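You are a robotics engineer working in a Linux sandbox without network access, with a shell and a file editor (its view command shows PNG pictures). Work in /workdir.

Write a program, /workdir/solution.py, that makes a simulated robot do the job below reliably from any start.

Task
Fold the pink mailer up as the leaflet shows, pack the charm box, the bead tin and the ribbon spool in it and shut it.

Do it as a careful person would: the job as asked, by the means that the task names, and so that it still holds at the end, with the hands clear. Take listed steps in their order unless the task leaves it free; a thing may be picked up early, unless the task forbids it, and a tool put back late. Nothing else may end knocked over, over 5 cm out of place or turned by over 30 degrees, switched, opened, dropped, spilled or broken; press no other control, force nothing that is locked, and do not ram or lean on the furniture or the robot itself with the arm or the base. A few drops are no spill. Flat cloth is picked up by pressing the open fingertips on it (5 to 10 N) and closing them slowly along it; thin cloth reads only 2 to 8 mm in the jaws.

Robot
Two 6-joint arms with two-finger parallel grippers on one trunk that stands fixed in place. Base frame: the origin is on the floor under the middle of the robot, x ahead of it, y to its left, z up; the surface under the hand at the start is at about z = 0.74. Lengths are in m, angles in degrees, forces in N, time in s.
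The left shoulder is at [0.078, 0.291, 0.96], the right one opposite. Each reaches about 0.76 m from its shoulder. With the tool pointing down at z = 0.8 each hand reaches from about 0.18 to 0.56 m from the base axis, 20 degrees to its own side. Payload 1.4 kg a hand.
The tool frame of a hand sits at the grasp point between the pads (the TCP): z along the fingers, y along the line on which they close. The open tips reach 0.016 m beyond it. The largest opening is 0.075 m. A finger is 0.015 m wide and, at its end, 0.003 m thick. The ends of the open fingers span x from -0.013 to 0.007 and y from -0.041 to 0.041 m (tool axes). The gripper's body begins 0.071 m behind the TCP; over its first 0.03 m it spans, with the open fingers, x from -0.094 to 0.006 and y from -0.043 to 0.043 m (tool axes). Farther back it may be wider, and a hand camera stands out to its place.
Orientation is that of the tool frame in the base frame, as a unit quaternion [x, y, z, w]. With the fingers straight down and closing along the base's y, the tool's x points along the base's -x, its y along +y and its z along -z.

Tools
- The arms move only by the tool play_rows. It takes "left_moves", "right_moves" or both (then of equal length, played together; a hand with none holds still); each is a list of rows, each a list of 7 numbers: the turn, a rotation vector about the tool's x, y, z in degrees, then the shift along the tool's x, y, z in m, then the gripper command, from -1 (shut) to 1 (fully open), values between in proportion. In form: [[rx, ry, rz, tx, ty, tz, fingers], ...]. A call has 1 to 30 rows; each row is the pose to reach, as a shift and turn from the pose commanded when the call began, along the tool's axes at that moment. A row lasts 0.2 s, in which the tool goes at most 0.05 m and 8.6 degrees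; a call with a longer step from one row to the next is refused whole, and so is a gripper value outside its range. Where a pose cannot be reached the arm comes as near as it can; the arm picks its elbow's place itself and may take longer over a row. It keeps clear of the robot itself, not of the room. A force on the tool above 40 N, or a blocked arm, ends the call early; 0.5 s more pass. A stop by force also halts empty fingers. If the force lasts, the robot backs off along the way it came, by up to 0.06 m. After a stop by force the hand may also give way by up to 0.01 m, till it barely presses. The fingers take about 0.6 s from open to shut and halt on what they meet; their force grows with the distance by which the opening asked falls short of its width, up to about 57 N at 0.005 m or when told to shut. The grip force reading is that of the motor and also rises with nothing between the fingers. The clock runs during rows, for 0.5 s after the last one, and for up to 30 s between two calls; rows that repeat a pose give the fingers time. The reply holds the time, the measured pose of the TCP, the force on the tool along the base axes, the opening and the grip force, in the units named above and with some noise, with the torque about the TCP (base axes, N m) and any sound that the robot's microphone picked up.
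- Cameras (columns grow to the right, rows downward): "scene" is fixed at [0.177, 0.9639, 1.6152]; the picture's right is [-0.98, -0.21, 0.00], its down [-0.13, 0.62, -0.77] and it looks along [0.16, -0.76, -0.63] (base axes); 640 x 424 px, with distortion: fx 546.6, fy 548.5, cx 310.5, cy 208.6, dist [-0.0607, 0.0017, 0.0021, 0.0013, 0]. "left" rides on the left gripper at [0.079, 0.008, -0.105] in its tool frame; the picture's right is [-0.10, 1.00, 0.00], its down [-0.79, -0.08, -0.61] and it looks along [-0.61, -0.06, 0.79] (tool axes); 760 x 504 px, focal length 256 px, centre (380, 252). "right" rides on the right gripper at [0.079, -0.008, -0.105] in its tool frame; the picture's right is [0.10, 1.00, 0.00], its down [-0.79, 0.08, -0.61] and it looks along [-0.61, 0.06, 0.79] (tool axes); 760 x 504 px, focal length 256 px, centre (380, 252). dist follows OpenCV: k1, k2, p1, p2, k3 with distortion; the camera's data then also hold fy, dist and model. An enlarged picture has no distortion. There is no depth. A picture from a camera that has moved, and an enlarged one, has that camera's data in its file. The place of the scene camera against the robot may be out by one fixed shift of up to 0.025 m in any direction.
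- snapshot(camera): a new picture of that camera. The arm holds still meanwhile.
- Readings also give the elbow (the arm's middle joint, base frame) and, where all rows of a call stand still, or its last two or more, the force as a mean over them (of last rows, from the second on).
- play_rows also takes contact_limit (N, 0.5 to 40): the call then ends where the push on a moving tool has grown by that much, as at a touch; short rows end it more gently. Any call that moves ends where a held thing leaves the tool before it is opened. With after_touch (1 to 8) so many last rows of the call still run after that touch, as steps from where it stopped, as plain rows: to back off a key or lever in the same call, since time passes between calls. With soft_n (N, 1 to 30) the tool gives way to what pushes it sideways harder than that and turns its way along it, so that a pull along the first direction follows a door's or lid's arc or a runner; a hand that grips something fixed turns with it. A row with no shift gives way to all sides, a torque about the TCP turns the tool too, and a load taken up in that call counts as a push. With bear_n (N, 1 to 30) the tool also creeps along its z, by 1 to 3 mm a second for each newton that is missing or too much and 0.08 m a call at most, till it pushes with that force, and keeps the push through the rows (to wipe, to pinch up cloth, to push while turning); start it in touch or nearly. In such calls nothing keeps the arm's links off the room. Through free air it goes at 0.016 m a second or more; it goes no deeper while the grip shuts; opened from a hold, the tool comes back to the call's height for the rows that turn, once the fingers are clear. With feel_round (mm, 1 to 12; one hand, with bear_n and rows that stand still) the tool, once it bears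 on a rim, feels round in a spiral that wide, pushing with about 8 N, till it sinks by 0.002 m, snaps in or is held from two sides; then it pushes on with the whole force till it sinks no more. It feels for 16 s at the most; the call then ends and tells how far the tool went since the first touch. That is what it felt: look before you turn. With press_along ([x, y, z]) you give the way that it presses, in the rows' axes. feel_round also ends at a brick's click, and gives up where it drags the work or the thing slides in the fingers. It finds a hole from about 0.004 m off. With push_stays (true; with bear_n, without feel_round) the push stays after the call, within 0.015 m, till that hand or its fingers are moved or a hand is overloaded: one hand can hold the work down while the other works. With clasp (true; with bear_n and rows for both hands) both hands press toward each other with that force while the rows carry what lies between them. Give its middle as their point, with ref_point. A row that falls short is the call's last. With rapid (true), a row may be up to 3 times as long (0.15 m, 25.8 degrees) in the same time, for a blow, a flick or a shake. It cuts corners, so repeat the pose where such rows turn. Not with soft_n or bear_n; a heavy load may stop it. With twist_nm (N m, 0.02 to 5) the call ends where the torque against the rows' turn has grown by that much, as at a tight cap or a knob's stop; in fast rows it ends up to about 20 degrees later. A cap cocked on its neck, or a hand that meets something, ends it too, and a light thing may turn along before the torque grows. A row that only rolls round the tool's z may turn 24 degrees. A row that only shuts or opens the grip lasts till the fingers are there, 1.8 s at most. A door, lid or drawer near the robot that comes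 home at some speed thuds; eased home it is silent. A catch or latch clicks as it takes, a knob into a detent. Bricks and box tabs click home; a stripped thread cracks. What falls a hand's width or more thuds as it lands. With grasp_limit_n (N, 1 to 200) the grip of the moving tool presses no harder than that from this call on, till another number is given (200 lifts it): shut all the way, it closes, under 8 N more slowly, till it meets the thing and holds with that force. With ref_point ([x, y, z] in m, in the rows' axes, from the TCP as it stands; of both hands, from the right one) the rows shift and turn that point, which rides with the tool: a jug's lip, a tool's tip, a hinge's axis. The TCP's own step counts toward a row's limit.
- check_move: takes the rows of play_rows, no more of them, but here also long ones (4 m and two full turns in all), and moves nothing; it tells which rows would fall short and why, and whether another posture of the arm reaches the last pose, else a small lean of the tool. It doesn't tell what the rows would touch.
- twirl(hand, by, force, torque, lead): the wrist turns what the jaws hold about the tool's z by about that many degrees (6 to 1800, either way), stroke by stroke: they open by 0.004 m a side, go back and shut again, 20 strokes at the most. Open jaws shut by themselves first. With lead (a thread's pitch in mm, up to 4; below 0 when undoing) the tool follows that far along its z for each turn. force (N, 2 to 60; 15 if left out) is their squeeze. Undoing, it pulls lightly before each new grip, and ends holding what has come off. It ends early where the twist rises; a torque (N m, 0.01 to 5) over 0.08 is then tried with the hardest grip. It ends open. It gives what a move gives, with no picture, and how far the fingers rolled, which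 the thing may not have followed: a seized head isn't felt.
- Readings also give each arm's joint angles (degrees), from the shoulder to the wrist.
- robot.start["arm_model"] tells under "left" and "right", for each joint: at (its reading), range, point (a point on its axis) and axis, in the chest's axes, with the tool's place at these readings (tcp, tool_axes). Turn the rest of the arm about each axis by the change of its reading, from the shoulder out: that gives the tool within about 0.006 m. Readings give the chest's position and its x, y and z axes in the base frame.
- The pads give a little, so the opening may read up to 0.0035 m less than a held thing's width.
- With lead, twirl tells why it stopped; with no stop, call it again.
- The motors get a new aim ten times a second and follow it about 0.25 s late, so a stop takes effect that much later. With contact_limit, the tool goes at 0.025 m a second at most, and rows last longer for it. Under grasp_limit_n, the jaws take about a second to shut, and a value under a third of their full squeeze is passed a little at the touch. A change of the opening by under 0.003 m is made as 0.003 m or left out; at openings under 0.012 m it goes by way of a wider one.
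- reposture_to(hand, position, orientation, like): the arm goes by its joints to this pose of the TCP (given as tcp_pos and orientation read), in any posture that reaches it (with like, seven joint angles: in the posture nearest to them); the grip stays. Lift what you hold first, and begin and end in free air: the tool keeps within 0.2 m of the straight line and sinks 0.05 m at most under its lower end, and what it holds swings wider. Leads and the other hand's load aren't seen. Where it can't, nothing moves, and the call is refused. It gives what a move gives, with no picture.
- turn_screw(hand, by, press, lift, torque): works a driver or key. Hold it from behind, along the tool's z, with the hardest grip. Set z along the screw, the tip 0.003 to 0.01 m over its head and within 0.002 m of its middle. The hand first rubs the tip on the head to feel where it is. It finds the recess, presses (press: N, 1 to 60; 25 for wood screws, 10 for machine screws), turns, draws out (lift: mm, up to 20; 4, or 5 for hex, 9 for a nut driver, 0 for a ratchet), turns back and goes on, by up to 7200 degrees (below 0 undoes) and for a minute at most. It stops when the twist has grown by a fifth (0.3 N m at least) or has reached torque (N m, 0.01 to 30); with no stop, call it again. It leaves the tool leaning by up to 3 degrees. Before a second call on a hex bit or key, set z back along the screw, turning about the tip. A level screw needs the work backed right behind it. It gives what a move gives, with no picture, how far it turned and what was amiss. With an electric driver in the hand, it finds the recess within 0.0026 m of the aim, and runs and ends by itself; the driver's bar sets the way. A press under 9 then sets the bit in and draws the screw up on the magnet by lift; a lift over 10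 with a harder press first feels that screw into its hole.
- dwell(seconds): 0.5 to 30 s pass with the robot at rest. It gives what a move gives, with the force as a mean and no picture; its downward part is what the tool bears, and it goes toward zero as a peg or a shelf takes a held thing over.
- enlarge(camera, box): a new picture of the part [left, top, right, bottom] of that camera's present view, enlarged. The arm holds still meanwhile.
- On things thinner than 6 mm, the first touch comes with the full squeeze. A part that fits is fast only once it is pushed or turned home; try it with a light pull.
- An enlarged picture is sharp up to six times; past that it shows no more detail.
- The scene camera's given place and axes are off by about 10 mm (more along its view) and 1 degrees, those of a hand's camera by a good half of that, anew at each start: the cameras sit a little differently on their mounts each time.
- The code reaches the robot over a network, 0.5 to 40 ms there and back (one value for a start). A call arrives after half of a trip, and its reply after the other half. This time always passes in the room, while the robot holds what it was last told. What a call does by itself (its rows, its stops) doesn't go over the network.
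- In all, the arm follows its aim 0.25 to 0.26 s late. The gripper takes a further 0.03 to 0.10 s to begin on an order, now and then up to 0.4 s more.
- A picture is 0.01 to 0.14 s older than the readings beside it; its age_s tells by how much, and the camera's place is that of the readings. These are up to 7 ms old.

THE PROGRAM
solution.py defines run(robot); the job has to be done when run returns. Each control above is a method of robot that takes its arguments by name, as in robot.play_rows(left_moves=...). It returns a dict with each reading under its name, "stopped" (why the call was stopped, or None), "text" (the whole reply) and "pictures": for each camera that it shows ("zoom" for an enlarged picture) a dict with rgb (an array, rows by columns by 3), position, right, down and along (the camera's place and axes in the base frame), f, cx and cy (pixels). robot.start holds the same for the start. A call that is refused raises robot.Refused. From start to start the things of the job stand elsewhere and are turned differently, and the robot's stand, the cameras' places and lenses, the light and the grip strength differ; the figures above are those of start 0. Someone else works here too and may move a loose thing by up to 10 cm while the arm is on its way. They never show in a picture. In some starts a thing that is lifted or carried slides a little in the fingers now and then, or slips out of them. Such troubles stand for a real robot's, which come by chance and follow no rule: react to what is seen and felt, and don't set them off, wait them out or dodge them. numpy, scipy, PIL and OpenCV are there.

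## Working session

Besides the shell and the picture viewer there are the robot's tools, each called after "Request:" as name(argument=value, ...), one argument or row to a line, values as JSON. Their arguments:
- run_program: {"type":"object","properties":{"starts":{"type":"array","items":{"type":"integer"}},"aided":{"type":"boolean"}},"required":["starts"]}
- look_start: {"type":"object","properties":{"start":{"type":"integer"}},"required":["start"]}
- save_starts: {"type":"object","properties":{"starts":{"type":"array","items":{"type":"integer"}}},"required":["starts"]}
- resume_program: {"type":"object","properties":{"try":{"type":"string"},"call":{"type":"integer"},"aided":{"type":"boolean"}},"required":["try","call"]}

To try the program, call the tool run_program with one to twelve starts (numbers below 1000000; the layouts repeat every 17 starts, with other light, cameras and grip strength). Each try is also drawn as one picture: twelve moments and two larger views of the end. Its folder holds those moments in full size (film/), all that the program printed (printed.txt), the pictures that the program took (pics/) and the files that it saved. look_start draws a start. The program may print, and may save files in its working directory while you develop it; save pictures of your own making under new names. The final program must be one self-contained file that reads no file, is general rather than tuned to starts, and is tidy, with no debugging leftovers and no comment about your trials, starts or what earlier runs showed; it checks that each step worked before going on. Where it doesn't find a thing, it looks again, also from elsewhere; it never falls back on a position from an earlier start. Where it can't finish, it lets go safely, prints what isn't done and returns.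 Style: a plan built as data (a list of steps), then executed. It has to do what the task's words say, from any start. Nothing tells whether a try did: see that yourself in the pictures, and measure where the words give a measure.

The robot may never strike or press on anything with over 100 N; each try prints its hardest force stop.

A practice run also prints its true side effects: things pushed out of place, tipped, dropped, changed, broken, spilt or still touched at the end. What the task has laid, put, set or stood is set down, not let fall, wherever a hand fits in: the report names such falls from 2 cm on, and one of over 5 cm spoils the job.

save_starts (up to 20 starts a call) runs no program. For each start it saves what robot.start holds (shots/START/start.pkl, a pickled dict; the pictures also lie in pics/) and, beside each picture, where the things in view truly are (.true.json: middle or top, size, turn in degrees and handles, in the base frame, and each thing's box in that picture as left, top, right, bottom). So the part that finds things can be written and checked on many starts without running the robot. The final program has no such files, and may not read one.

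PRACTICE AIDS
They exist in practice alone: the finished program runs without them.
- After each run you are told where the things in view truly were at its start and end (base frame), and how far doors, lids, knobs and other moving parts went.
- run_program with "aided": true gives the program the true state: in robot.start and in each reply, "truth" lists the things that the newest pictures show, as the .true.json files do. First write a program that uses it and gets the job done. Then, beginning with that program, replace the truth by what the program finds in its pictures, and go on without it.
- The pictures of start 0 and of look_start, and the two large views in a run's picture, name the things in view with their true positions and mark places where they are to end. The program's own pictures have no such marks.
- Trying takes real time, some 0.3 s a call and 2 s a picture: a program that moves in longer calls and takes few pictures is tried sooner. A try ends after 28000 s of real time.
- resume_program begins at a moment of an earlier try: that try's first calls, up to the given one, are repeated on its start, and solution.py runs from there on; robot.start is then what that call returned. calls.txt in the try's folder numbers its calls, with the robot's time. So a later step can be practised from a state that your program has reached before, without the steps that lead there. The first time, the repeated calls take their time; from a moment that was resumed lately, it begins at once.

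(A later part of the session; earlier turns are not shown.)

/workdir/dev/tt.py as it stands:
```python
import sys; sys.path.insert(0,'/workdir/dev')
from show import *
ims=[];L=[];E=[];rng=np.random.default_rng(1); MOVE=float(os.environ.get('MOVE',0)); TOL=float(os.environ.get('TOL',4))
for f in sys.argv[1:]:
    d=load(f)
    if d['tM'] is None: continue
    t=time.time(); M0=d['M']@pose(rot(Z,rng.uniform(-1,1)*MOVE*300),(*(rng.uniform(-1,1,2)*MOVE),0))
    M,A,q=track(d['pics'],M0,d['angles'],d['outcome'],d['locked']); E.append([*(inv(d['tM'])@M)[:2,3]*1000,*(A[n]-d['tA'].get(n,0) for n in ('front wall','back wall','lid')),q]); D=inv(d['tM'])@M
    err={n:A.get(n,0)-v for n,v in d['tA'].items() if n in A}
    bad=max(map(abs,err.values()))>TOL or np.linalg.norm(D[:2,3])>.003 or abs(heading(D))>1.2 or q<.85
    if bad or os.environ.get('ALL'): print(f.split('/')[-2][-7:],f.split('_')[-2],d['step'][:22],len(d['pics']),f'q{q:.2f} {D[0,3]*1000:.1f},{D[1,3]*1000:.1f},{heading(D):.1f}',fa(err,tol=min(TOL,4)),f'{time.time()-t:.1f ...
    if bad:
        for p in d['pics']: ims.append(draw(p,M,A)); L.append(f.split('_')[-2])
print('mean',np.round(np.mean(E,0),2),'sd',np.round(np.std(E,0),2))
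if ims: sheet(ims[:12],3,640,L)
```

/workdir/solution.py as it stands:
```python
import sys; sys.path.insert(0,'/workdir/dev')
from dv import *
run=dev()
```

```bash
cd /workdir; cat src/j_shut.py src/z_plan.py; cat src/i_pack.py
```

```text
# ---------------------------------------------------------------- shutting the box

WING_GRIPS = {"left": grip(0.038, -0.019, 65, -1), "right": grip(0.038, 0.019, -69, 1)}
TILTED = 18    # the angle of the lid at which both hands reach its wings
PROPPED = 45   # the angle at which the lid's wing lands on the finger under it
SPAN, FOLDED = 0.066, 0.041   # the jaws' opening as they bend the flap, and as they hold it bent against the lid
# Lowering the lid with its flap between the jaws: its angle and their opening.
LOWERING = [(49, FOLDED), (54, FOLDED), (60, FOLDED), (66, FOLDED), (71, 0.044), (76, 0.05), (81, 0.056), (86, 0.062), (91, 0.062)]


class Shutting(Bench):

    def wings_are_in(self):
        return self.angle("lid") > 45 or (self.angle("lid") > 15 and min(map(self.angle, WINGS)) > 70)

    def bring_lid(self):
        """The left hand tilts the lid forward by a wing, as the right one takes the box to where it is shut.
        Dragged by its lid alone, the box would chatter and shake the items toward the front wall."""
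        def at(lid):
            return self.place("left lid wing", {"lid": lid}) @ WING_GRIPS["left"]

        self.hold_front("right", grip(0.044, 0.026, -50, -1), 90)
        self.carry("wings")
        self.see()
        self.pinch("left", "left lid wing", WING_GRIPS["left"], 0.04, 0.03)
        self.work("left", [at(0), at(10), at(TILTED)], -Z, step=0.02)
        self.angles["lid"] = TILTED
        self.carry("shut")
        self.go("left", at(TILTED), -3 * Z)
        self.let_go("right", 0.05, 0.03)
        self.go("right", self.off(self.arms["right"].aim, (-0.02, -0.06, 0.01)))
        self.see()

    def fold_wings(self):
        """Take a wing in each hand, fold both and tilt the lid until they are caught between the side walls."""
        def at(lid, wing):
            changes = {"lid": lid, **dict.fromkeys(WINGS, wing)}
            return {side: self.place(side + " lid wing", changes) @ WING_GRIPS[side] for side in SIDES}

        def both(stages, force):
            self.move({side: [stage[side] for stage in stages] for side in SIDES}, dict.fromkeys(SIDES, -force * Z), step=0.02, linger=1)

        if self.angle("lid") < TILTED - 5 or not self.is_at("shut"):
            self.bring_lid()
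        for side in SIDES:
            if not self.busy[side]:
                self.pinch(side, side + " lid wing", WING_GRIPS[side], 0.04, 0.03)
        bent = max(map(self.angle, WINGS))
        both([at(lid, max(wing, bent)) for lid, wing in ((TILTED, 0), (12, 30), (8, 60), (8, 93))], 1.5)
        both([at(15, 93), at(25, 92), at(35, 91), at(45, 90), at(54, 90)], 2.5)
        self.call("dwell", seconds=8)
        self.move({side: arm.aim for side, arm in self.arms.items()})
        self.move({side: arm.aim for side, arm in self.arms.items()}, opening=0.02, linger=2)
        way_out = [(10, 0, 0, 0), (25, 0.01, 0.07, 0.015), (40, 0.02, 0.11, 0.06)]
        self.move({side: [self.off(back(arm.aim, 0.03) @ pose(rot(Y, pitch)), (x, SIGN[side] * y, z)) for pitch, x, y, z in way_out]
                   for side, arm in self.arms.items()})
        self.busy = dict.fromkeys(SIDES, False)

    def prop_lid(self, angle):
        """Lay the left hand's fingers on the side wall, where they hold the box and stop the lid at this angle."""
        def at(behind, *point):
            z = (sin(38) * cos(22), -cos(38) * cos(22), -sin(22))
            return self.hand((-0.02 - 0.0014 * (angle - PROPPED) - behind, *point), z, (-cos(38), -sin(38), 0), (-0.007, 0, TIP[2]))

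        self.approach("left", at(0.03, 0.15, 0.1), 0)
        self.go("left", [at(0.02, 0.13, 0.085), at(0.008, 0.1, 0.078), at(0.006, 0.068, 0.073)], step=0.02)
        self.go("left", at(0, 0.068, 0.068), -3 * Z, step=0.01)
        self.press("left", at(0, 0.068, 0.066), 18)

    def over_lid(self, point, pitch, at=TIP):
        """The right hand's pose with its jaws along the box's x. It works near the left wall, by which the box is held."""
        return self.hand(np.add(point, 0.03 * Y), (cos(pitch), 0.2, -sin(pitch)), -Y, at)

    def on_flap(self, lid, flap, place, pitch, opening=SPAN):
        """The pose with the nearer fingertip on the flap's outer face, and the direction that bends the flap."""
        P = self.panel("tuck flap", {"lid": lid, "tuck flap": flap})
        return self.over_lid(app(P, (place, 0, -CARD / 2)), pitch, (0, opening / 2, TIP[2])), P[:3, 2]

    def on_both(self, lid, opening):
        """The pose with one fingertip on the lid and the other on the bent flap, but never below the front wall's top."""
        far = app(self.panel("lid", {"lid": lid}), (0.071, 0, -CARD / 2))
        tilt = min(lid - 28, np.degrees(np.arcsin(np.clip((far[2] - 0.068) / opening, 0, 1))))
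        return self.over_lid(far, 90 - tilt, (0, -opening / 2, TIP[2])), -Z

    def bend_flap(self, propped):
        """Push the lid on to its prop by the foot of the flap, then bend the flap down and close the jaws over both."""
        lid, bent = self.angle("lid"), self.angle("tuck flap")
        first = self.on_flap(lid - 12, bent, 0.028, 63)[0]
        self.approach("right", [self.off(first, (-0.03, -0.15, 0.04)), self.off(first, 0.035 * Z)], SPAN)
        self.work("right", [self.on_flap(lid - 10, bent, 0.026, 68)[0], self.on_flap(lid - 3, bent, 0.024, 73)[0]], step=0.02)
        self.insist("right", [self.on_flap(a, bent + 5, 0.024, 77) for a in np.linspace(lid + 2, propped - 1, 3)], 1, 4.5)
        T, inward = self.on_flap(propped, bent + 6, 0.039, 78)
        self.work("right", T, inward, step=0.015)
        stages = [self.on_flap(propped, flap, 0.04, 80) for flap in (20, 35, 50, 65, 80, 92, 102) if flap > bent + 12]
        self.insist("right", stages, 3, 8)
        self.demand(abs(self.lag("right", stages[-1][1])) < 0.012, "the finger has slipped off the tuck flap")
        for flap, opening, force in ((108, 0.058, 4), (114, 0.05, 3)):
            self.work("right", self.on_flap(propped - 1, flap, 0.04, 80, opening)[0], (force, 0, -3), opening, step=0.015)
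        self.work("right", self.on_both(propped - 1, FOLDED)[0], -3 * Z, FOLDED, step=0.015, linger=2)

    def tuck(self):
        """Bend the tuck flap down over the propped lid, keep it bent between the jaws, and lower it into the box."""
        propped = max(PROPPED, self.angle("lid") + 11)
        self.prop_lid(propped)
        self.see()
        self.bend_flap(propped)
        prop = self.arms["left"].pose
        self.leave("left", [prop, self.off(prop, (-0.012, 0.03, 0.012)), self.off(prop, (-0.03, 0.09, 0.04))], step=0.015)
        for lid, opening in LOWERING:
            if lid > propped:
                self.arms["right"].opening = opening
                self.insist("right", [self.on_both(lid, opening)], 2, 9 if lid < 85 else 12)
        T = self.on_both(*LOWERING[-1])[0]
        self.work("right", T, -11 * Z, linger=3)
        self.leave("right", [T, shifted(T, 0.055 * Z)])

    def flap_is_in(self):
        return self.angle("lid") > 72 and self.angle("lid") + self.angle("tuck flap") > 155

    def press_lid(self):
        def at(lid):
            return self.hand(app(self.panel("lid", {"lid": lid}), (0.095, 0, -CARD / 2)), (0.35, 0, -1), -X)

        now = self.angle("lid")
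        self.approach("right", shifted(at(now), 0.035 * Z), 0)
        self.insist("right", [(at(lid), -Z) for lid in (now, 74, 82, 88, 91, 92) if lid >= now], 2, 12)
        self.work("right", at(92), -12 * Z, linger=2)
        self.leave("right", [at(90), shifted(at(90), 0.06 * Z)])


# ---------------------------------------------------------------- the job

class Job(Folding, Packing, Shutting):

    def survey(self):
        """Find the blank, and calibrate both arms on it."""
        self.M, aside = None, 0.05 * (self.attempt - 1)
        self.move({side: self.arms[side].swing([shifted(PARKED[side], -SIGN[side] * aside * Y)]) for side in SIDES}, linger=1)
        mailer, score = find_blank([*map(self.look, SIDES), Picture(self.call("snapshot", camera="scene")["pictures"]["scene"])])
        self.demand(score > 0.5, "the blank is not to be seen")
        for side in ("right", "left"):
            self.travel(OTHER[side], PARKED[OTHER[side]])
            mailer = calibrate(self, side, mailer)
        self.M, self.angles = centre_between(self.arms.values(), mailer), {}
        self.edge = app(self.M, np.c_[OUTLINE, 0 * OUTLINE[:, 0]])[:, 0].min()

    def find_tray(self):
        target = np.array([0.42, 0.14 + 0.08 * (self.attempt // 2) * (-1) ** self.attempt, TABLE])
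        self.travel("left", self.viewpoint("left", target, [(0.14, 0.1, 0.38), (0.1, 0.1, 0.33)]), linger=1)
        tray, score = find_tray([self.look("left")])
        self.demand(score > 0.45, "the tray is not to be seen")
        self.tray = tray


# A step: what it is, how it is done, the creases' angles that it should leave, how it is known to be done,
# the steps that have to hold before each try at it, and how often it is tried.
Step = namedtuple("Step", "what action outcome done needs tries", defaults=((), 4))

SLIDE = Step("slide the blank between the hands", Job.slide, {}, lambda job: job.is_at("pry", 0.02, 7), tries=12)
SQUARE = Step("turn the mailer square to the robot", Job.turn_round, {}, lambda job: job.is_at("right ears", 0.06, 22))
EARS = {side: Step(f"fold the {side} ears in", partial(Job.fold_ears, side=side), ears(side, 98),
                   lambda job, side=side: side in job.rolled or all(map(job.ear_is_in, ears(side, 0))), [SQUARE])
        for side in SIDES}
UPRIGHT = Step("stand both walls upright", Job.straighten, {"front wall": 88, "back wall": 81},
               lambda job: "right" in job.rolled or (
                   job.angle("back wall") > 73 and job.angle("front wall") > 84 and job.is_at("right side")))
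TO_TRAY = Step("bring the box to the tray", partial(Job.bring_box, station="pack"), {}, lambda job: job.is_at("pack"))
TO_HANDS = Step("bring the box between the hands", partial(Job.bring_box, station="wings"), {},
                lambda job: job.is_at("wings") or job.is_at("shut", 0.07, 20))
PACKED = [Step(f"pack the {name}", partial(Job.pack, name=name), {}, partial(Job.is_packed, name=name), [TO_TRAY], 7)
          for name in ITEMS]
WINGS_IN = Step("fold the lid's wings in", Job.fold_wings, {"lid": 27, **dict.fromkeys(WINGS, 86)}, Job.wings_are_in,
                [*PACKED, TO_HANDS])
TUCK = Step("tuck the flap in", Job.tuck, {"lid": 90, "tuck flap": 89}, Job.flap_is_in, [WINGS_IN])

PLAN = [
    Step("find the mailer", Job.survey, {}, lambda job: job.M is not None and job.sure),
    Step("find the tray", Job.find_tray, {}, lambda job: job.tray is not None),
    Step("pry the front of the blank up", Job.pry, {"back wall": 16, "tipped": 16},
         lambda job: job.angle("back wall") > 8, [SLIDE], 5),
    Step("start the back crease", Job.tip_up, {"back wall": 48, "tipped": 48}, lambda job: job.angle("back wall") > 32),
    Step("fold the front wall up", Job.fold_front, {"tipped": 0, "back wall": 44, "front wall": 85},
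         lambda job: job.angle("front wall") > 70),
    Step("fold the back wall up", Job.fold_back, {"back wall": 80, "lid": -21}, lambda job: job.angle("back wall") > 68),
    EARS["right"],
    EARS["left"],
    *(Step(f"roll the {side} side wall over and lock it", partial(Job.fold_side, side=side),
           {**side_wall(side), **dict.fromkeys(END_WALLS, 90)}, lambda job, side=side: side in job.latched, needs)
      for side, needs in (("right", [EARS["right"], UPRIGHT]), ("left", [EARS["left"]]))),
    *PACKED,
    WINGS_IN,
    TUCK,
    Step("press the lid home", Job.press_lid, {"lid": 91, "tuck flap": 89}, lambda job: job.angle("lid") > 86, [TUCK]),
]


def due(job, step):
    """The step itself, or the first of those that it needs which does not hold."""
    return next((due(job, need) for need in step.needs if not need.done(job)), step)


def work_through(job, plan):
    for number, step in enumerate(plan):
        while not step.done(job):
            now = due(job, step)
            if job.tries[now.what] == now.tries:
                print(f"Could not {now.what}. Not done: {'; '.join(step.what for step in plan[number:])}.")
                return
            job.perform(now)
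    print("The mailer is folded, packed and shut.")


def run(robot):
    work_through(Job(robot), PLAN)
# ---------------------------------------------------------------- packing

LEANS = range(-12, 48, 3)
# The items go in a row across the box, clear of the lid's wings: where each lands, and whereto it then slides.
ROW = {"charm box": (0.05, 0.05), "bead tin": (-0.006, 0.002), "ribbon spool": (-0.055, -0.049)}


class Packing(Bench):

    def __init__(self, robot):
        super().__init__(robot)
        self.places = {}    # the poses of the items that were last seen outside the box
        self.stowed = {}    # the places of the others, in the box's axes
        self.end = None     # the side at which the row begins: 1 left, -1 right
        self.load = None    # the item in the left hand, and the hand's poses since it took it

    def inside(self, place):
        return (np.abs(app(inv(self.M), place[:3, 3])[:2]) < (0.055, 0.083)).all()

    def is_packed(self, name):
        if name not in self.stowed or self.end is None:
            return False
        ahead, aside, _ = self.stowed[name]
        return abs(ahead) < 0.02 and abs(aside) + ITEMS[name].length / 2 < 0.0795 and self.end * aside > ROW[name][1] - 0.007

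    def spot(self, picture, name, around, reach):
        """The item's pose on the tray, in the box or on the table, or None."""
        around = shifted(on_table(*around[:2, 3], heading(around)), TRAY_FLOOR * Z)
        place = find_item(picture, Shape(self.M, self.angles), name, around, reach)
        if place is not None:
            on_tray = (np.abs(app(inv(self.tray), place[:3, 3])[:2]) < TRAY_HALF + 0.01).all()
            sight = app(place, ITEM_HEIGHT * Z) - picture.pose[:3, 3]
            place = shifted(place, sight / sight[2] * ((CARD if self.inside(place) else TRAY_FLOOR * on_tray) - TRAY_FLOOR))
            self.forget(name)
            if self.inside(place):
                self.stowed[name] = app(inv(self.M), place[:3, 3])
            else:
                self.places[name] = place
        return place

    def forget(self, name):
        self.places.pop(name, None)
        self.stowed.pop(name, None)

    def over_tray(self, ahead, aside):
        """A pose of the left hand from which its camera faces a point that far from the middle of the tray."""
        offsets = product((0.12 + ahead, 0.2 + ahead, 0.05 + ahead), (0.08, 0.16, 0), (0.36, 0.3))
        return self.viewpoint("left", self.tray[:3, 3] + (ahead, aside, 0), offsets)

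    def over_box(self):
        """A pose of the left hand from which its camera sees the box's floor, as steeply as the arm allows."""
        arm = self.arms["left"]
        cameras = [self.in_box(0.079 + 0.22 * sin(lean - 3), 0.24) @ downward((0, 0, 0), 0, lean) for lean in (0, 6, 12, 18, 24)]
        return max((C @ pose(None, -arm.mount[:3, 3]) for C in cameras), key=lambda T: min(arm.room(T), 8))

    def look_for(self, name):
        """The item's pose, from above the tray or the box, or else from other sides."""
        views = [self.over_tray(*where) for where in ((0.04, -0.03), (0.16, 0), (-0.06, -0.05))] + [self.lookout("left")]
        views.insert(0 if name in self.stowed else 1, self.over_box())
        middle = between(self.tray, self.M, 0.3)
        for T in views:
            if not self.manages("get a view", partial(self.travel, opening=0.075, linger=1), "left", T):
                continue
            picture = self.look("left")
            found = {other: self.spot(picture, other, middle, 0.33) for other in ITEMS if not self.is_packed(other)}
            if found[name] is not None:
                return found[name]
        raise Trouble(f"the {name} is not to be seen")

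    def facing(self, name, place):
        """The item's pose with its x along the row, or away from the left shoulder and clear of the lid, as its shape allows."""
        away = bearing(place[:3, 3] - self.arms["left"].points[0])
        away = np.interp(app(inv(self.M), place[:3, 3])[0], (0.1, 0.18), (heading(self.M) + 10, away))
        turn = ((heading(self.M) - 90 if self.near_box(place) else away) - heading(place) + 180) % 360 - 180
        return place @ pose(rot(Z, turn if ITEMS[name].round else 180 * round(turn / 180)))

    def near_box(self, place):
        return (np.abs(app(inv(self.M), place[:3, 3])[:2]) < (0.08, 0.165)).all()

    def in_box(self, aside, height=0.0):
        return self.M @ pose(rot(Z, -90), (-0.001, aside, CARD + height))

    def ease(self, lean, places):
        """How well the left arm reaches these places with the hand at this lean."""
        rooms = [self.arms["left"].room(shifted(P, height * Z) @ item_grip(lean)) for P in places for height in (0, 0.05)]
        return min(*rooms, 25) - 0.1 * abs(lean - 19)

    def best_way(self, name, place):
        """The hand's lean, and the end at which the row begins or else a stop on the tray from which the item can go on."""
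        now = [app(inv(self.M), place[:3, 3])[1]] * int(self.inside(place))
        ways = [(self.ease(lean, [place, shifted(place, 0.03 * Z), self.in_box(end * ROW[name][0])]), lean, end)
                for end in ([self.end] if any(map(self.is_packed, ITEMS)) else [1, -1])
                for lean in LEANS if all(hand_fits(lean, aside) for aside in [end * ROW[name][0], *now])]
        ease, lean, end = max(ways, default=(0, 0, 0))
        if ease > 3:
            return lean, end, None
        stops = [self.facing(name, self.tray @ pose(None, (x, 0, TRAY_FLOOR))) for x in (0, -0.045, 0.045, -0.09, 0.09)]
        stop = max(stops, key=lambda P: min([0.06] + [apart(P, other)[0] for n, other in self.places.items() if n != name]))
        ease, lean = max((self.ease(lean, [place, stop]), lean) for lean in LEANS if all(hand_fits(lean, aside) for aside in now))
        self.demand(ease > 0, f"the {name} is out of reach")
        return lean, self.end, stop

    def pack(self, name):
        """Hover over the item until it is seen to lie still, take it, and put it in the box or nearer to it.
        The right hand watches the box from afar."""
        self.travel("right", downward((0.31, self.M[1, 3] - 0.36, 0.96), pitch=15, roll=20))
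        place = self.facing(name, self.look_for(name))
        for _ in range(4):
            lean, self.end, stop = self.best_way(name, place)
            G, inside = item_grip(lean), self.inside(place)
            hover = shifted(place @ G, (0.085 if self.near_box(place) else 0.05) * Z)
            self.travel("left", self.over_box() if inside else hover, opening=0.075, linger=1)
            before, place = place, self.spot(self.look("left"), name, place, 0.12)
            self.demand(place is not None, f"the {name} is no longer there")
            place = self.facing(name, place)
            if self.is_packed(name):
                return
            if apart(before, place)[0] < 0.008:
                break
        if inside:
            self.travel("left", hover, opening=ITEMS[name].width + 0.008)
        self.take(name, place @ G)
        if stop is not None:
            self.bear([shifted(T @ G, (0.075 if inside else 0.035) * Z) for T in (place, stop)])
            self.set_down(stop @ G, 0.05)
            return
        if not inside:
            gate = self.off(self.in_box(max(0.2, app(inv(self.M), place[:3, 3])[1] - 0.02), 0.075) @ G, -0.02 * X)
            level = shifted(place @ G, 0.075 * Z)
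            self.bear([level, pose(between(level, gate, 0.5)[:3, :3], gate[:3, 3]), gate])
            self.glance("right")
        self.put_in(name, G, 0.03 if inside else 0.078)

    def take(self, name, T):
        self.busy["left"] = True
        self.home_in("left", shifted(T, 0.025 * Z), step=0.02)
        self.go("left", shifted(self.arms["left"].aim, -0.025 * Z), step=0.02, linger=1)
        self.fingers("left", 0, grasp_limit_n=15)
        self.call("dwell", seconds=0.7)
        self.demand(abs(self.width("left") - ITEMS[name].width + 0.001) < 0.005, f"the hand has missed the {name}")
        self.load = name, [T]
        self.forget(name)
        self.go("left", shifted(T, 0.03 * Z), carrying=True)

    def holds(self):
        return self.load is not None and self.width("left") > ITEMS[self.load[0]].width - 0.008

    def bear(self, poses):
        self.travel("left", poses, carrying=True, linger=1)
        self.load[1].extend(poses)
        self.demand(self.holds(), f"the {self.load[0]} has slipped out")

    def put_in(self, name, G, height):
        """Over the wall, see how the item sits in the fingers; land it beside the others, slide it up to them and look."""
        landing, slot = self.end * np.array(ROW[name])
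        self.bear([self.in_box(0.6 * landing, height) @ G])
        expected = self.arms["left"].pose @ inv(G)
        held = find_item(self.look("left"), Shape(self.M, self.angles), name, expected, 0.015)
        if held is not None:
            G = shifted(G, -app(inv(expected), held[:3, 3]) * X)
        self.go("left", [self.in_box(landing, h) @ G for h in (min(height, 0.05), 0.025)], step=0.02, carrying=True)
        self.go("left", self.in_box(landing, 0.004) @ G, step=0.01, carrying=True)
        self.home_in("left", self.in_box(slot, 0.004) @ G, step=0.01, carrying=True)
        self.set_down(shifted(self.arms["left"].aim, -0.004 * Z), 0.085)
        self.travel("left", self.over_box(), linger=1)
        picture = self.look("left")
        self.estimate([picture], {})
        for other in [name, *filter(self.is_packed, ITEMS)]:
            self.spot(picture, other, self.in_box(0), 0.07)

    def set_down(self, T, height):
        """Set the load down with the hand at this pose, and lift the hand off it to that height."""
        self.go("left", [shifted(T, 0.004 * Z), T], [0 * Z, -0.4 * Z], step=0.01, linger=1, carrying=True)
        self.go("left", self.arms["left"].pose)
        self.fingers("left", ITEMS[self.load[0]].width + 0.006)
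        self.load = None
        self.leave("left", [back(T, rise / -T[2, 2]) for rise in (0.025, height)], step=0.025)

    def put_back(self):
        way = self.load[1]
        self.go("left", [*way[:0:-1], shifted(way[0], 0.04 * Z)])
        self.set_down(way[0], 0.085)

    def stand_off(self):
        if self.holds():
            self.manages(f"put the {self.load[0]} back", self.put_back)
        self.load = None
        super().stand_off()


def item_grip(lean):
    R = downward((0, 0, 0), 0, lean)[:3, :3]
    return pose(R, 0.007 * Z - R @ TIP)


def hand_fits(lean, aside):
    """Whether the fingers, which widen toward their backs, and the camera keep clear of both side walls."""
    return (-0.021 - aside) / 0.0016 <= lean <= np.interp(aside, (-0.045, -0.02, 0, 0.05), (24, 40, 42, 15))
```

```bash
cd /workdir; cat sm.sh tl.sh rs.sh; ./sm.sh 096_start34 | cut -c1-220
```

```text
#!/bin/bash
# summary of a log
grep -E "^==|Trouble|seen|CRASH|!|q[01]\.|misfit|find_|Could" /workdir/runs/$1/log.txt | cut -c1-${W:-200}
#!/bin/bash
# tl.sh run 'from words' n
awk -v w="$2" 'index($0,w){p=1} p' runs/$1*/log.txt | sed 's/ t0 / /; s/  */ /g' | cut -c1-${4:-150} | head -${3:-60}
#!/bin/bash
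# rs.sh run 'step words' [stop_at] : writes a stub that resumes at the first try of that step
python3 - "$@" <<'P'
import sys,glob,re
r,w=sys.argv[1:3]; stop=sys.argv[3] if len(sys.argv)>3 else None
n=[int(re.search(r'call (\d+)',l).group(1)) for l in open(glob.glob(f'/workdir/runs/{r}*/log.txt')[0]) if l.startswith('== ') and w in l][0]
print(r,n)
open('/workdir/solution.py','w').write(f"import sys; sys.path.insert(0,'/workdir/dev')\nfrom dv import *\nrun=dev(resume=({r!r},{n}),stop_at={stop!r},first=patch)\n")
P
== find the mailer #1 call 0 t=0
   find_blank (0.305,-0.180,-6.0) 0.78
   calibrate (0.283,-0.159,-8.3) misfit 0.81 n113
   calibrate (0.283,-0.159,-8.3) misfit 0.84 n113
  seen (0.283,-0.158,-8.3)  q0.97 0s ERR -0.4,1.1,-0.0 
== find the tray #1 call 105 t=84
107 find_tray:19     l[42 348 222] e[0 1 1] f[0.1 -0.1 0.2] w59.9 |0,-1,0 t0 
   find_tray (0.785,0.065,0.0) 0.52
  seen (0.282,-0.158,-8.3)  q0.97 0s ERR -0.7,1.1,0.0 
== slide the blank between the hands #1 call 112 t=90
  seen (0.351,-0.191,-16.1)  q0.98 0s ERR -1.6,1.0,0.3 
== slide the blank between the hands #2 call 127 t=106
  seen (0.365,-0.191,-24.6)  q0.98 0s ERR -1.6,-0.1,-0.0 
== pry the front of the blank up #1 call 142 t=122
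  seen (0.366,-0.190,-25.0) BW=18 TIP=18 q0.98 0s ERR -1.7,-0.2,0.2 
== start the back crease #1 call 173 t=151
  seen (0.365,-0.191,-25.2) BW=49 TIP=49 q0.96 0s ERR -2.0,-1.5,-0.2 
== fold the front wall up #1 call 199 t=186
  seen (0.375,-0.123,-65.4) FW=85 BW=45 LFE=-7 q0.95 1s ERR -1.3,-1.3,0.4 RFE=7
== fold the back wall up #1 call 223 t=221
  seen (0.375,-0.121,-65.6) FW=69 BW=45 LFE=-9 RFE=-6 q0.90 0s ERR -0.8,-0.3,0.3 
  seen (0.374,-0.121,-65.6) FW=72 BW=78 LID=-16 LFE=-10 LBE=-6 RFE=-7 RBE=-5 q0.95 1s ERR -0.9,-1.1,0.0 LID=5
== turn the mailer square to the robot #1 call 262 t=272
  seen (0.372,-0.193,-8.7) FW=72 BW=69 LID=-20 LFE=-11 LBE=-7 RFE=-10 RBE=-7 q0.91 0s ERR -1.3,0.9,0.5 
== fold the right ears in #1 call 281 t=292
  seen (0.374,-0.193,-8.2) FW=83 BW=69 LID=-21 LFE=-11 LBE=-8 RFE=-10 RBE=-7 q0.88 0s ERR 0.3,1.7,0.3 
  seen (0.375,-0.192,-8.3) FW=83 BW=63 LID=-22 LFE=-11 LBE=-8 RFE=-10 RBE=101 q0.96 0s ERR 0.4,2.0,0.0 
  seen (0.374,-0.192,-7.8) FW=84 BW=62 LID=-21 LFE=-9 LBE=-8 RFE=100 RBE=100 q0.87 1s ERR -0.9,1.0,-0.5 
== fold the left ears in #1 call 328 t=358
  seen (0.352,-0.195,-2.8) FW=86 BW=62 LID=-19 LFE=-11 LBE=-8 RFE=99 RBE=98 q0.93 0s ERR -3.5,0.7,-0.0 
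  seen (0.351,-0.195,-3.0) FW=88 BW=63 LID=-18 LFE=-14 LBE=100 RFE=99 RBE=99 q0.96 0s ERR -3.1,0.4,0.1 LID=5
  seen (0.352,-0.195,-3.0) FW=86 BW=63 LID=-19 LFE=100 LBE=100 RFE=99 RBE=100 q0.97 1s ERR -1.7,0.7,0.2 LID=5
== stand both walls upright #1 call 375 t=419
  seen (0.349,-0.196,-3.3) FW=97 BW=64 LID=-19 LFE=100 LBE=102 RFE=98 RBE=100 q0.99 0s ERR -3.1,-0.6,0.1 
  seen (0.363,-0.193,4.5) FW=91 BW=81 LID=-19 LFE=100 LBE=101 RFE=99 RBE=101 q0.99 1s ERR -0.8,0.5,0.2 
== roll the right side wall over and lock it #1 call 410 t=453
  seen (0.367,-0.192,5.6) FW=91 BW=88 LID=-19 LFE=99 LBE=102 RFE=100 RBE=104 q0.98 0s ERR 0.4,3.2,0.1 
    ! 470 stopped in row 3 (right hand): the held thing left the tool; the commanded pose is now the measured one
    ! 474 heard: click, click
  seen (0.364,-0.192,5.0) FW=91 BW=89 LID=-21 LFE=100 LBE=101 q0.98 1s ERR -0.8,1.3,0.5 
== roll the left side wall over and lock it #1 call 490 t=512
  seen (0.364,-0.195,5.2) FW=92 BW=90 LID=-22 LFE=100 LBE=101 q0.98 0s ERR -1.7,-0.1,0.6 
    ! 548 stopped in row 3 (left hand): the held thing left the tool; the commanded pose is now the measured one
    ! 566 heard: click, click
  seen (0.367,-0.187,-3.0) LID=-22 q0.82 1s ERR -1.1,0.8,0.1 
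== bring the box to the tray #1 call 580 t=579
  seen (0.331,-0.038,-12.3) LID=-21 q0.97 0s ERR -1.6,-0.8,0.2 
== pack the charm box #1 call 603 t=600
Trouble as it went to get a view: the left hand cannot reach [0.739 0.075 1.013]
   charm box q0.39 NONE  true tilt 0 inbox [-113 234 4]
   bead tin q0.57 NONE  true tilt 0 inbox [-27 260 4]
   ribbon spool q0.08 NONE  true tilt 0 inbox [59 286 4]
   charm box q0.57 NONE  true tilt 0 inbox [-110 235 4]
   bead tin q0.66 NONE  true tilt 0 inbox [-23 260 4]
   ribbon spool q0.57 NONE  true tilt 0 inbox [63 285 4]
Trouble as it went to get a view: the left hand cannot reach [0.703 0.04 0.999]
   charm box q0.33 NONE  true tilt 0 inbox [-110 235 4]
   bead tin q0.63 NONE  true tilt 0 inbox [-23 260 4]
   ribbon spool q0.10 NONE  true tilt 0 inbox [63 285 4]
Trouble as it went to pack the charm box: the charm box is not to be seen
  seen (0.331,-0.038,-11.2) LID=-21 q0.96 0s ERR -1.8,-1.1,0.5 
== pack the charm box #2 call 622 t=634
Trouble as it went to get a view: the left hand cannot reach [0.739 0.075 1.013]
   charm box q0.37 NONE  true tilt 0 inbox [-107 235 4]
   bead tin q0.55 NONE  true tilt 0 inbox [-20 260 4]
   ribbon spool q0.08 NONE  true tilt 0 inbox [66 284 4]
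   charm box q0.55 NONE  true tilt 0 inbox [-99 238 4]
   bead tin q0.65 NONE  true tilt 0 inbox [-12 260 4]
   ribbon spool q0.55 NONE  true tilt 0 inbox [75 282 4]
Trouble as it went to get a view: the left hand cannot reach [0.703 0.04 0.999]
   charm box q0.34 NONE  true tilt 0 inbox [-101 238 4]
   bead tin q0.64 NONE  true tilt 0 inbox [-14 260 4]
   ribbon spool q0.08 NONE  true tilt 0 inbox [73 282 4]
Trouble as it went to pack the charm box: the charm box is not to be seen
  seen (0.330,-0.038,-10.0) LID=-22 q0.97 0s ERR -1.5,-0.9,0.2 
== pack the charm box #3 call 641 t=666
Trouble as it went to get a view: the left hand cannot reach [0.739 0.075 1.013]
   charm box q0.38 NONE  true tilt 0 inbox [-102 237 4]
   bead tin q0.56 NONE  true tilt 0 inbox [-15 260 4]
   ribbon spool q0.08 NONE  true tilt 0 inbox [72 283 4]
   charm box q0.57 NONE  true tilt 0 inbox [-97 240 4]
   bead tin q0.65 NONE  true tilt 0 inbox [-9 261 4]
   ribbon spool q0.56 NONE  true tilt 0 inbox [78 281 4]
Trouble as it went to get a view: the left hand cannot reach [0.703 0.04 0.999]
   charm box q0.33 NONE  true tilt 0 inbox [-97 240 4]
   bead tin q0.64 NONE  true tilt 0 inbox [-9 261 4]
   ribbon spool q0.08 NONE  true tilt 0 inbox [78 282 4]
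Trouble as it went to pack the charm box: the charm box is not to be seen
  seen (0.331,-0.039,-8.8) LID=-22 q0.97 0s ERR -1.8,-1.2,0.3 
== pack the charm box #4 call 660 t=698
Trouble as it went to get a view: the left hand cannot reach [0.739 0.075 1.013]
   charm box q0.36 NONE  true tilt 0 inbox [-96 240 4]
   bead tin q0.55 NONE  true tilt 0 inbox [-8 261 4]
   ribbon spool q0.08 NONE  true tilt 0 inbox [79 281 4]
   charm box q0.57 NONE  true tilt 0 inbox [-91 242 4]
   bead tin q0.66 NONE  true tilt 0 inbox [-3 261 4]
   ribbon spool q0.59 NONE  true tilt 0 inbox [84 280 4]
Trouble as it went to get a view: the left hand cannot reach [0.703 0.04 0.999]
   charm box q0.32 NONE  true tilt 0 inbox [-88 243 4]
   bead tin q0.63 NONE  true tilt 0 inbox [0 261 4]
   ribbon spool q0.08 NONE  true tilt 0 inbox [88 279 4]
Trouble as it went to pack the charm box: the charm box is not to be seen
  seen (0.329,-0.039,-7.5) LID=-22 q0.96 0s ERR -1.5,-1.1,0.2 
== pack the charm box #5 call 679 t=731
Trouble as it went to get a view: the left hand cannot reach [0.739 0.075 1.013]
   charm box q0.41 NONE  true tilt 0 inbox [-89 243 4]
   bead tin q0.55 NONE  true tilt 0 inbox [-1 261 4]
   ribbon spool q0.08 NONE  true tilt 0 inbox [87 279 4]
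   charm box q0.56 NONE  true tilt 0 inbox [-142 275 4]
   bead tin q0.64 NONE  true tilt 0 inbox [-51 271 4]
   ribbon spool q0.57 NONE  true tilt 0 inbox [38 267 4]
Trouble as it went to get a view: the left hand cannot reach [0.703 0.04 0.999]
   charm box q0.31 NONE  true tilt 0 inbox [-157 247 4]
   bead tin q0.64 NONE  true tilt 0 inbox [-68 263 4]
   ribbon spool q0.07 NONE  true tilt 0 inbox [20 278 4]
Trouble as it went to pack the charm box: the charm box is not to be seen
  seen (0.459,-0.050,-5.3) LID=6 TF=29 LLW=-21 RLW=9 q0.44 1s ERR 53.6,2.3,0.5 LID=27 LLW=-21 RLW=9 TF=28
  seen (0.435,-0.044,-2.4) LID=5 TF=29 LLW=-13 RLW=-11 q0.31 1s ERR 29.2,5.3,3.4 LID=26 LLW=-13 RLW=-11 TF=28
== bring the box to the tray #2 call 702 t=766
Trouble as it went to bring the box to the tray: the mailer has been moved
  seen (0.444,-0.042,-0.6) LID=5 TF=34 LLW=-20 RLW=-22 q0.34 1s ERR 37.2,7.9,5.0 LID=24 LLW=-21 RLW=-23 TF=32
  seen (0.440,-0.047,-4.9) TF=38 LLW=-28 RLW=-30 q0.35 1s ERR 49.0,3.1,0.6 LID=15 LLW=-29 RLW=-31 TF=37
== bring the box to the tray #3 call 713 t=778
  seen (0.404,0.005,12.4) LID=-22 TF=18 q0.86 1s ERR -2.2,0.4,0.1 LID=-9 TF=17
  seen (0.407,0.006,12.4) LID=-14 TF=9 q0.96 0s ERR 0.8,1.2,0.3 TF=8
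== bring the box to the tray #4 call 739 t=803
  seen (0.328,-0.038,-12.5) LID=-13 q0.98 0s ERR -1.5,-0.9,0.2 
== pack the charm box #6 call 762 t=822
Trouble as it went to get a view: the left hand cannot reach [0.739 0.075 1.013]
   charm box q0.40 NONE  true tilt 0 inbox [-109 234 4]
   bead tin q0.56 NONE  true tilt 0 inbox [-22 260 4]
   ribbon spool q0.07 NONE  true tilt 0 inbox [63 286 4]
   charm box q0.55 NONE  true tilt 0 inbox [-35 302 4]
   bead tin q0.66 NONE  true tilt 0 inbox [46 263 4]
   ribbon spool q0.55 NONE  true tilt 0 inbox [127 225 4]
Trouble as it went to get a view: the left hand cannot reach [0.703 0.04 0.999]
   charm box q0.32 NONE  true tilt 0 inbox [-147 269 4]
   bead tin q0.63 NONE  true tilt 0 inbox [-57 273 4]
   ribbon spool q0.07 NONE  true tilt 0 inbox [33 278 4]
Trouble as it went to pack the charm box: the charm box is not to be seen
  seen (0.472,-0.050,1.6) LID=15 TF=28 LLW=30 RLW=22 q0.52 1s ERR 44.5,-0.2,0.4 LID=25 LLW=30 RLW=22 TF=26
  seen (0.472,-0.048,1.7) LID=42 TF=56 LLW=27 RLW=26 q0.49 1s ERR 44.1,1.1,0.4 LID=52 LLW=26 RLW=26 TF=54
Could not bring the box to the tray. Not done: pack the charm box; pack the bead tin; pack the ribbon spool; fold the lid's wings in; tuck the flap in; press the lid home.
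```

```bash
cd /workdir; ./sm.sh 096_start38 | cut -c1-220; ./sm.sh 096_start49 | cut -c1-220; cat dev/dv.py
```

```text
== find the mailer #1 call 0 t=0
   find_blank (0.455,-0.305,-30.0) 0.78
   calibrate (0.434,-0.286,-29.0) misfit 0.93 n113
   calibrate (0.434,-0.286,-28.9) misfit 0.95 n113
  seen (0.428,-0.285,-29.0)  q0.96 0s ERR 0.7,0.9,-0.0 
== find the tray #1 call 105 t=84
107 find_tray:19     l[-302 350 265] e[1 1 0] f[0.5 0.3 -1.1] w60.0 |-1,-1,0 t0 
   find_tray (0.540,0.050,3.0) 0.77
  seen (0.428,-0.286,-29.0)  q0.96 0s ERR 0.9,0.1,-0.1 
== slide the blank between the hands #1 call 112 t=94
  seen (0.366,-0.243,-23.1)  q0.98 0s ERR 0.3,-0.2,-0.2 
== pry the front of the blank up #1 call 127 t=108
Trouble as it went to lift the blank: left hand would fall short: row 12 (row 12: the arm would meet the other arm; short by 0.011 m and 1.0 degrees; no clear posture reaches the last pose from here; 
  seen (0.366,-0.242,-23.0)  q0.97 0s ERR -0.6,0.1,0.2 
== pry the front of the blank up #2 call 159 t=137
Trouble as it went to lift the blank: left hand would fall short: row 12 (row 12: the arm would meet the other arm; short by 0.005 m and 0.0 degrees; no clear posture reaches the last pose from here; 
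  seen (0.366,-0.242,-23.5)  q0.96 0s ERR 0.1,-0.0,-0.2 
== pry the front of the blank up #3 call 191 t=166
  seen (0.366,-0.242,-23.6)  q0.96 0s ERR -0.5,-0.4,-0.0 
== pry the front of the blank up #4 call 222 t=197
  seen (0.367,-0.241,-23.8)  q0.96 0s ERR -0.1,0.8,0.1 
== pry the front of the blank up #5 call 253 t=228
  seen (0.366,-0.242,-23.9)  q0.96 0s ERR -0.8,-0.2,-0.0 
Could not pry the front of the blank up. Not done: pry the front of the blank up; start the back crease; fold the front wall up; fold the back wall up; fold the right ears in; fold the left ears in; r
== find the mailer #1 call 0 t=0
   find_blank (0.345,-0.240,6.0) 0.83
   calibrate (0.328,-0.232,5.2) misfit 0.97 n113
   calibrate (0.328,-0.232,5.1) misfit 0.73 n113
  seen (0.336,-0.232,5.1)  q0.97 0s ERR -1.2,0.3,-0.1 
== find the tray #1 call 105 t=81
107 find_tray:19     l[33 401 259] e[0 1 -1] f[0.3 -0 -0.9] w60.1 |1,-0,0 t0 
   find_tray (0.430,0.090,15.0) 0.74
  seen (0.335,-0.232,5.0)  q0.97 0s ERR -1.5,-0.1,-0.1 
== slide the blank between the hands #1 call 112 t=87
  seen (0.340,-0.201,-13.8)  q0.96 0s ERR -0.3,0.8,0.3 
== slide the blank between the hands #2 call 127 t=103
  seen (0.369,-0.205,-24.9)  q0.96 0s ERR -1.0,0.6,0.2 
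== pry the front of the blank up #1 call 142 t=118
  seen (0.368,-0.206,-25.2)  q0.97 0s ERR -1.7,-1.3,-0.1 
== pry the front of the blank up #2 call 173 t=147
  seen (0.369,-0.205,-26.0)  q0.97 0s ERR -1.5,-1.6,-0.0 
== pry the front of the blank up #3 call 204 t=176
  seen (0.372,-0.204,-27.6)  q0.97 0s ERR -0.9,-1.1,0.1 
== pry the front of the blank up #4 call 235 t=206
  seen (0.374,-0.203,-29.0) BW=17 TIP=17 q0.98 0s ERR -2.0,-1.1,-0.0 
== start the back crease #1 call 266 t=236
  seen (0.376,-0.202,-29.0) BW=49 TIP=49 q0.93 1s ERR -0.7,0.4,0.0 
== fold the front wall up #1 call 292 t=271
  seen (0.372,-0.124,-65.4) FW=85 BW=44 q0.92 1s ERR 0.2,-2.7,0.2 LFE=8 RFE=8
== fold the back wall up #1 call 316 t=306
  seen (0.371,-0.123,-65.5) FW=69 BW=44 LFE=-6 RFE=-5 q0.97 0s ERR -0.4,-1.9,0.3 LFE=5 RFE=5
  seen (0.371,-0.123,-65.7) FW=72 BW=78 LID=-16 LFE=-10 RFE=-7 RLW=4 q0.91 1s ERR 0.2,-2.5,0.4 
== turn the mailer square to the robot #1 call 355 t=357
  seen (0.376,-0.230,-8.8) FW=72 BW=67 LID=-18 LFE=-11 RFE=-10 q0.94 0s ERR 0.4,0.6,-0.1 
== fold the right ears in #1 call 374 t=376
  seen (0.378,-0.230,-8.5) FW=82 BW=68 LID=-18 LFE=-11 RFE=-11 q0.92 0s ERR 0.2,2.2,-0.1 
  seen (0.377,-0.231,-8.5) FW=83 BW=66 LID=-20 LFE=-11 RFE=-11 RBE=101 q0.94 0s ERR -0.5,1.2,0.2 
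  seen (0.378,-0.230,-8.0) FW=83 BW=66 LID=-20 LFE=-11 RFE=102 RBE=99 q0.93 1s ERR -0.2,1.1,-0.0 
== fold the left ears in #1 call 421 t=442
  seen (0.360,-0.237,-2.3) FW=82 BW=66 LID=-19 LFE=-11 RFE=103 RBE=98 q0.95 0s ERR 1.7,0.3,-0.1 
  seen (0.359,-0.239,-2.4) FW=83 BW=62 LID=-20 LFE=-11 LBE=101 RFE=103 RBE=99 q0.95 0s ERR 1.5,-0.0,0.1 
  seen (0.358,-0.239,-2.8) FW=83 BW=62 LID=-21 LFE=100 LBE=102 RFE=103 RBE=100 q0.97 1s ERR -0.1,1.0,0.1 
== stand both walls upright #1 call 468 t=505
  seen (0.356,-0.241,-3.2) FW=96 BW=62 LID=-20 LFE=101 LBE=104 RFE=101 RBE=99 q0.97 0s ERR 0.2,-0.4,0.1 
  seen (0.363,-0.238,4.3) FW=82 BW=74 LID=-18 LFE=101 LBE=103 RFE=103 RBE=99 q0.92 1s ERR 0.5,0.6,-0.0 FW=-6
== stand both walls upright #2 call 503 t=540
  seen (0.360,-0.240,4.3) FW=95 BW=73 LID=-18 LFE=100 LBE=104 RFE=102 RBE=100 q0.89 0s ERR 0.1,-1.2,0.1 
  seen (0.360,-0.238,4.1) FW=88 BW=72 LID=-18 LFE=102 LBE=103 RFE=103 RBE=101 q0.98 1s ERR 0.2,0.4,0.0 
== stand both walls upright #3 call 534 t=573
  seen (0.361,-0.239,4.2) FW=96 BW=71 LID=-18 LFE=101 LBE=104 RFE=102 RBE=101 q0.92 0s ERR 0.5,-0.5,0.1 
  seen (0.361,-0.238,3.9) FW=91 BW=71 LID=-18 LFE=101 LBE=104 RFE=101 RBE=101 q0.97 1s ERR 0.2,0.6,0.2 
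== stand both walls upright #4 call 565 t=606
  seen (0.360,-0.240,3.7) FW=95 BW=70 LID=-18 LFE=101 LBE=104 RFE=101 RBE=100 q0.93 0s ERR 0.9,-1.0,0.2 
  seen (0.360,-0.239,3.4) FW=83 BW=80 LID=-18 LFE=102 LBE=104 RFE=102 RBE=100 q0.99 1s ERR 0.6,0.4,0.1 FW=-5
Could not stand both walls upright. Not done: roll the right side wall over and lock it; roll the left side wall over and lock it; pack the charm box; pack the bead tin; pack the ribbon spool; fold th
import sys,glob,pickle,os,traceback,time,gzip
for _f in sorted(glob.glob('/workdir/src/*.py')): exec(compile(open(_f).read(),_f,'exec'),globals())
np.set_printoptions(suppress=True,linewidth=200,formatter={'float':lambda x:f'{x:g}','int':str})
ABB={'FW':'front wall','BW':'back wall','LID':'lid','TF':'tuck flap','TIP':'tipped'}
for _s in SIDES:
    for _n in ('front ear','back ear','outer wall','wall top','inner wall','lid wing'): ABB[(_s[0]+''.join(w[0] for w in _n.split())).upper()]=_s+' '+_n
SH={v:k for k,v in ABB.items()}
def ang(**k): return {ABB[a]:v for a,v in k.items()}
def fa(A,ref=None,tol=1.5): return ' '.join(f'{SH[n]}={v:.0f}' for n,v in A.items() if abs(v-(ref or {}).get(n,0))>tol)
def fm(M): return f'({M[0,3]:.3f},{M[1,3]:.3f},{heading(M):.1f})'
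def caller():
    st=[t for t in traceback.extract_stack() if '/src/' in t.filename and os.path.basename(t.filename)[0] in 'hijz' and t.name!='work_through']
    return f'{st[-1].name}:{st[-1].lineno}' if st else 'see'
def pack_pic(p): return dict(jpg=cv2.imencode('.png',p.rgb)[1],pose=p.pose,focal=p.focal,centre=p.centre,dist=p.distortion)
def unpack_pic(d):
    T=d['pose']; p=Picture(dict(rgb=cv2.imdecode(d['jpg'],1),along=T[:3,2],right=T[:3,0],position=T[:3,3],f=d['focal'][0],fy=d['focal'][1],cx=d['centre'][0],cy=d['centre'][1],dist=d['dist'])); return p
def true_tray(T):
    return on_table(*T['bead tin']['centre'][:2],bearing(np.subtract(T['charm box']['centre'],T['ribbon spool']['centre'])))
class Dev(Job):
    """logs; with truthful, uses the truth in place of the vision"""
    n=0; off_=None; tM=None; nd=0; stop_at=None
    def __init__(s,robot):
        s.tA={}; s.shown={}; s.T={}; Job.__init__(s,robot)
    def __getstate__(s):
        d=dict(s.__dict__); d.pop('robot'); d['reply']={k:v for k,v in d['reply'].items() if k!='pictures'}; return d
    def call(s,name,**kw):
        r=Job.call(s,name,**kw); s.n+=1
        if 'truth' in r: s.take_truth(r['truth'])
        if name=='play_rows':
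            for l in r['text'].split('\n'):
                if not l.startswith(('clock','left_','right_','chest','stops so','left joints','right joints')): print('    !',s.n,l[:160])
        return r
    def take_truth(s,truth):
        T={t['name']:t for t in truth}; s.T.update(T); s.fresh=T
        s.tA.update({n[12:]:t['now'] for n,t in T.items() if 'now' in t and n.startswith('pink mailer ')})
        if 'pink mailer' in T:
            m=T['pink mailer']; s.tilt=m['tilt']; s.tA['tipped']=m['tilt'] if m['tilt']>2 and s.tA.get('front wall',0)<50 else 0
        P=fold(s.tA); N=[n for n in('front wall','back wall','left outer wall','right outer wall','left front ear','right front ear','left back ear','right back ear') if 'pink mailer '+n in T]
        k=[n for n in N if 'wall' in n]
        if len(k)>1: N=k
        if len(N)<2: return
        A=np.array([P[n][:2,3] for n in N]); B=np.array([T['pink mailer '+n]['pivot'][:2] for n in N]); a=A-A.mean(0); c=B-B.mean(0)
        yaw=np.degrees(np.arctan2((a[:,0]*c[:,1]-a[:,1]*c[:,0]).sum(),(a*c).sum()))
        s.tM=on_table(*(B.mean(0)-rot(Z,yaw)[:2,:2]@A.mean(0)),yaw)
    def move(s,paths,*a,**k):
        try: Job.move(s,paths,*a,**k)
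        finally:
            if s.M is not None and caller()!='see':
                I=inv(s.M); o=f'{s.n:3d} {caller():16s}'
                for side in paths:
                    if len(paths)>1 and s.holder and s.holder[0]==side: continue
                    arm=s.arms[side]; p=app(I@arm.pose,TIP)*1000; e=app(I@arm.aim,TIP)*1000-p
                    o+=f' {side[0]}{np.round(p).astype(int)} e{np.round(e).astype(int)} f{np.round(I[:3,:3]@arm.felt(),1)} w{s.width(side)*1000:.1f}'
                if s.off_ is not None:
                    D=I@s.off_@s.tM; o+=f' |{D[0,3]*1000:.0f},{D[1,3]*1000:.0f},{heading(D):.0f} t{s.tilt} '+fa(s.tA,s.shown)
                    s.shown.update({n:v for n,v in s.tA.items() if abs(v-s.shown.get(n,0))>1.5})
                if caller().startswith(('latch','roll_side','stroke','press_top','catch')) or os.environ.get('TAB'):
                    k=list(paths)[0]; A=s.tA; t=app(fold(A)[k+' inner wall'],(.064,0,0))*1000
                    o=o.split(' t'+str(s.tilt))[0]+f' t{s.tilt} |'+' '.join(f'{A.get(n,0):.1f}' for n in (k+' outer wall',k+' wall top',k+' inner wall','back wall','front wall'))+f' tab {abs(t[1]):.1f},{t[2]:.1f}'
                print(o)
    def dump(s,kind,**d):
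        s.nd+=1; pickle.dump(dict(d,kind=kind,at=caller(),step=s.step,M=s.M,angles=dict(s.angles),tM=None if s.off_ is None else s.off_@s.tM,tA=dict(s.tA),T=dict(s.T),off=s.off_,tilt=getattr(s,'tilt',0),
                                 hands={k:(a.pose,s.width(k),s.busy[k]) for k,a in s.arms.items()}),open(f'data_{s.n:04d}_{kind}.pkl','wb'))
    def estimate(s,pictures,outcome):
        if s.off_ is None and s.tM is not None: s.off_=s.M@inv(s.tM); print('calibrated',fm(s.M),'true',fm(s.tM))
        s.dump('box',pictures=[pack_pic(p) for p in pictures],outcome=outcome,locked=s.locked())
        t=time.process_time(); Job.estimate(s,pictures,outcome); o=f'  seen {fm(s.M)} {fa({n:v for n,v in s.angles.items() if n not in s.locked()},tol=4)} q{LAST["track"][2]:.2f} {time.process_time()-t:.0f}s'
        if s.tM is not None:
            D=inv(s.off_@s.tM)@s.M; o+=f' ERR {D[0,3]*1000:.1f},{D[1,3]*1000:.1f},{heading(D):.1f} '+fa({n:s.angle(n)-v for n,v in s.tA.items()},tol=4.5)
        print(o)
    def spot(s,p,name,around,reach):
        J=Job.spot(s,p,name,around,reach); t=s.T.get(name); o=f'   {name} q{LAST["match_item"][1]:.2f} '+(fm(J) if J is not None else 'NONE')+f' {np.round(s.stowed[name][:2]*1000) if name in s.stowed else ""}'
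        if t and s.off_ is not None:
            I=app(s.off_,np.array(t['centre'])-.0085*Z); o+=f' true tilt {t["tilt"]} inbox {np.round(app(inv(s.off_@s.tM),I)*1000)}'+(f' err {np.round((J[:3,3]-I)*1000)}' if J is not None else '')
        if J is None: s.dump('item',pictures=[pack_pic(p)],name=name)
        print(o); return J
    def perform(s,step):
        s.step=step.what
        if s.stop_at and s.stop_at in step.what: raise SystemExit
        s.top=LAST['top']; pickle.dump(s,open(f'state_{s.n:04d}.pkl','wb'))
        print(f"== {step.what} #{s.tries[step.what]+1} call {s.n} t={s.reply.get('clock',0):.0f}")
        if step.what in s.hooks: s.hooks[step.what](s)
        Job.perform(s,step)
        if 'tray' in step.what and 'find' in step.what and s.tray is not None: print('tray',fm(s.tray),' '.join(k+fm(s.station(k)) for k in STATIONS))
LAST={}; Dev.hooks={}
def _watch(name,show=None):
    f=globals()[name]
    def g(*a,**k):
        r=LAST[name]=f(*a,**k)
        if show: print('  ',name,show(r,*a))
        return r
    globals()[name]=g
for _n in ('track','match_item','least_squares'): _watch(_n)
if not os.environ.get('QUIET') and not sys.argv[0].endswith(('tt.py','ti.py','dry.py')):
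    _watch('find_blank',lambda r,*a:f'{fm(r[0])} {r[1]:.2f}'); _watch('find_tray',lambda r,*a:f'{fm(r[0])} {r[1]:.2f}'); _watch('calibrate',lambda r,rig,*a:f'{fm(r)} misfit {np.sqrt(np.mean(LAST["least_squares"].fun**2)):.2f} n{len(LAST["least_squares"].fun)}')
_due=due
def due(job,step):
    if sys._getframe(1).f_code.co_name=='work_through': LAST['top']=[p.what for p in PLAN].index(step.what)
    return _due(job,step)
def dev(resume=None,stop_at=None,first=None,hooks={}):
    def run(robot):
        out=sys.stdout; sys.stdout=open('log.txt','w',buffering=1); Dev.hooks=hooks
        try:
            if resume:
                s=pickle.load(open(glob.glob(f'/workdir/runs/{resume[0]}*/state_{resume[1]:04d}.pkl')[0],'rb')); s.robot=robot; s.__dict__.setdefault('rolled',set(s.latched))
            else: s=Dev(robot); s.top=0
            s.stop_at=stop_at
            if first: first(s)
            work_through(s,PLAN[s.top:])
        except SystemExit: pass
        except Exception as e:
            print('CRASH',repr(e)[:300],[(os.path.basename(t.filename),t.lineno) for t in traceback.extract_tb(e.__traceback__)][1:])
        sys.stdout=out; print(open('log.txt').read().split('\n')[-2][:200])
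    return run
def patch(s):
    if len(s.latched)==2:
        s.angles['lid']+=s.angles['back wall']-90; s.angles.update(dict.fromkeys(END_WALLS,90))
```

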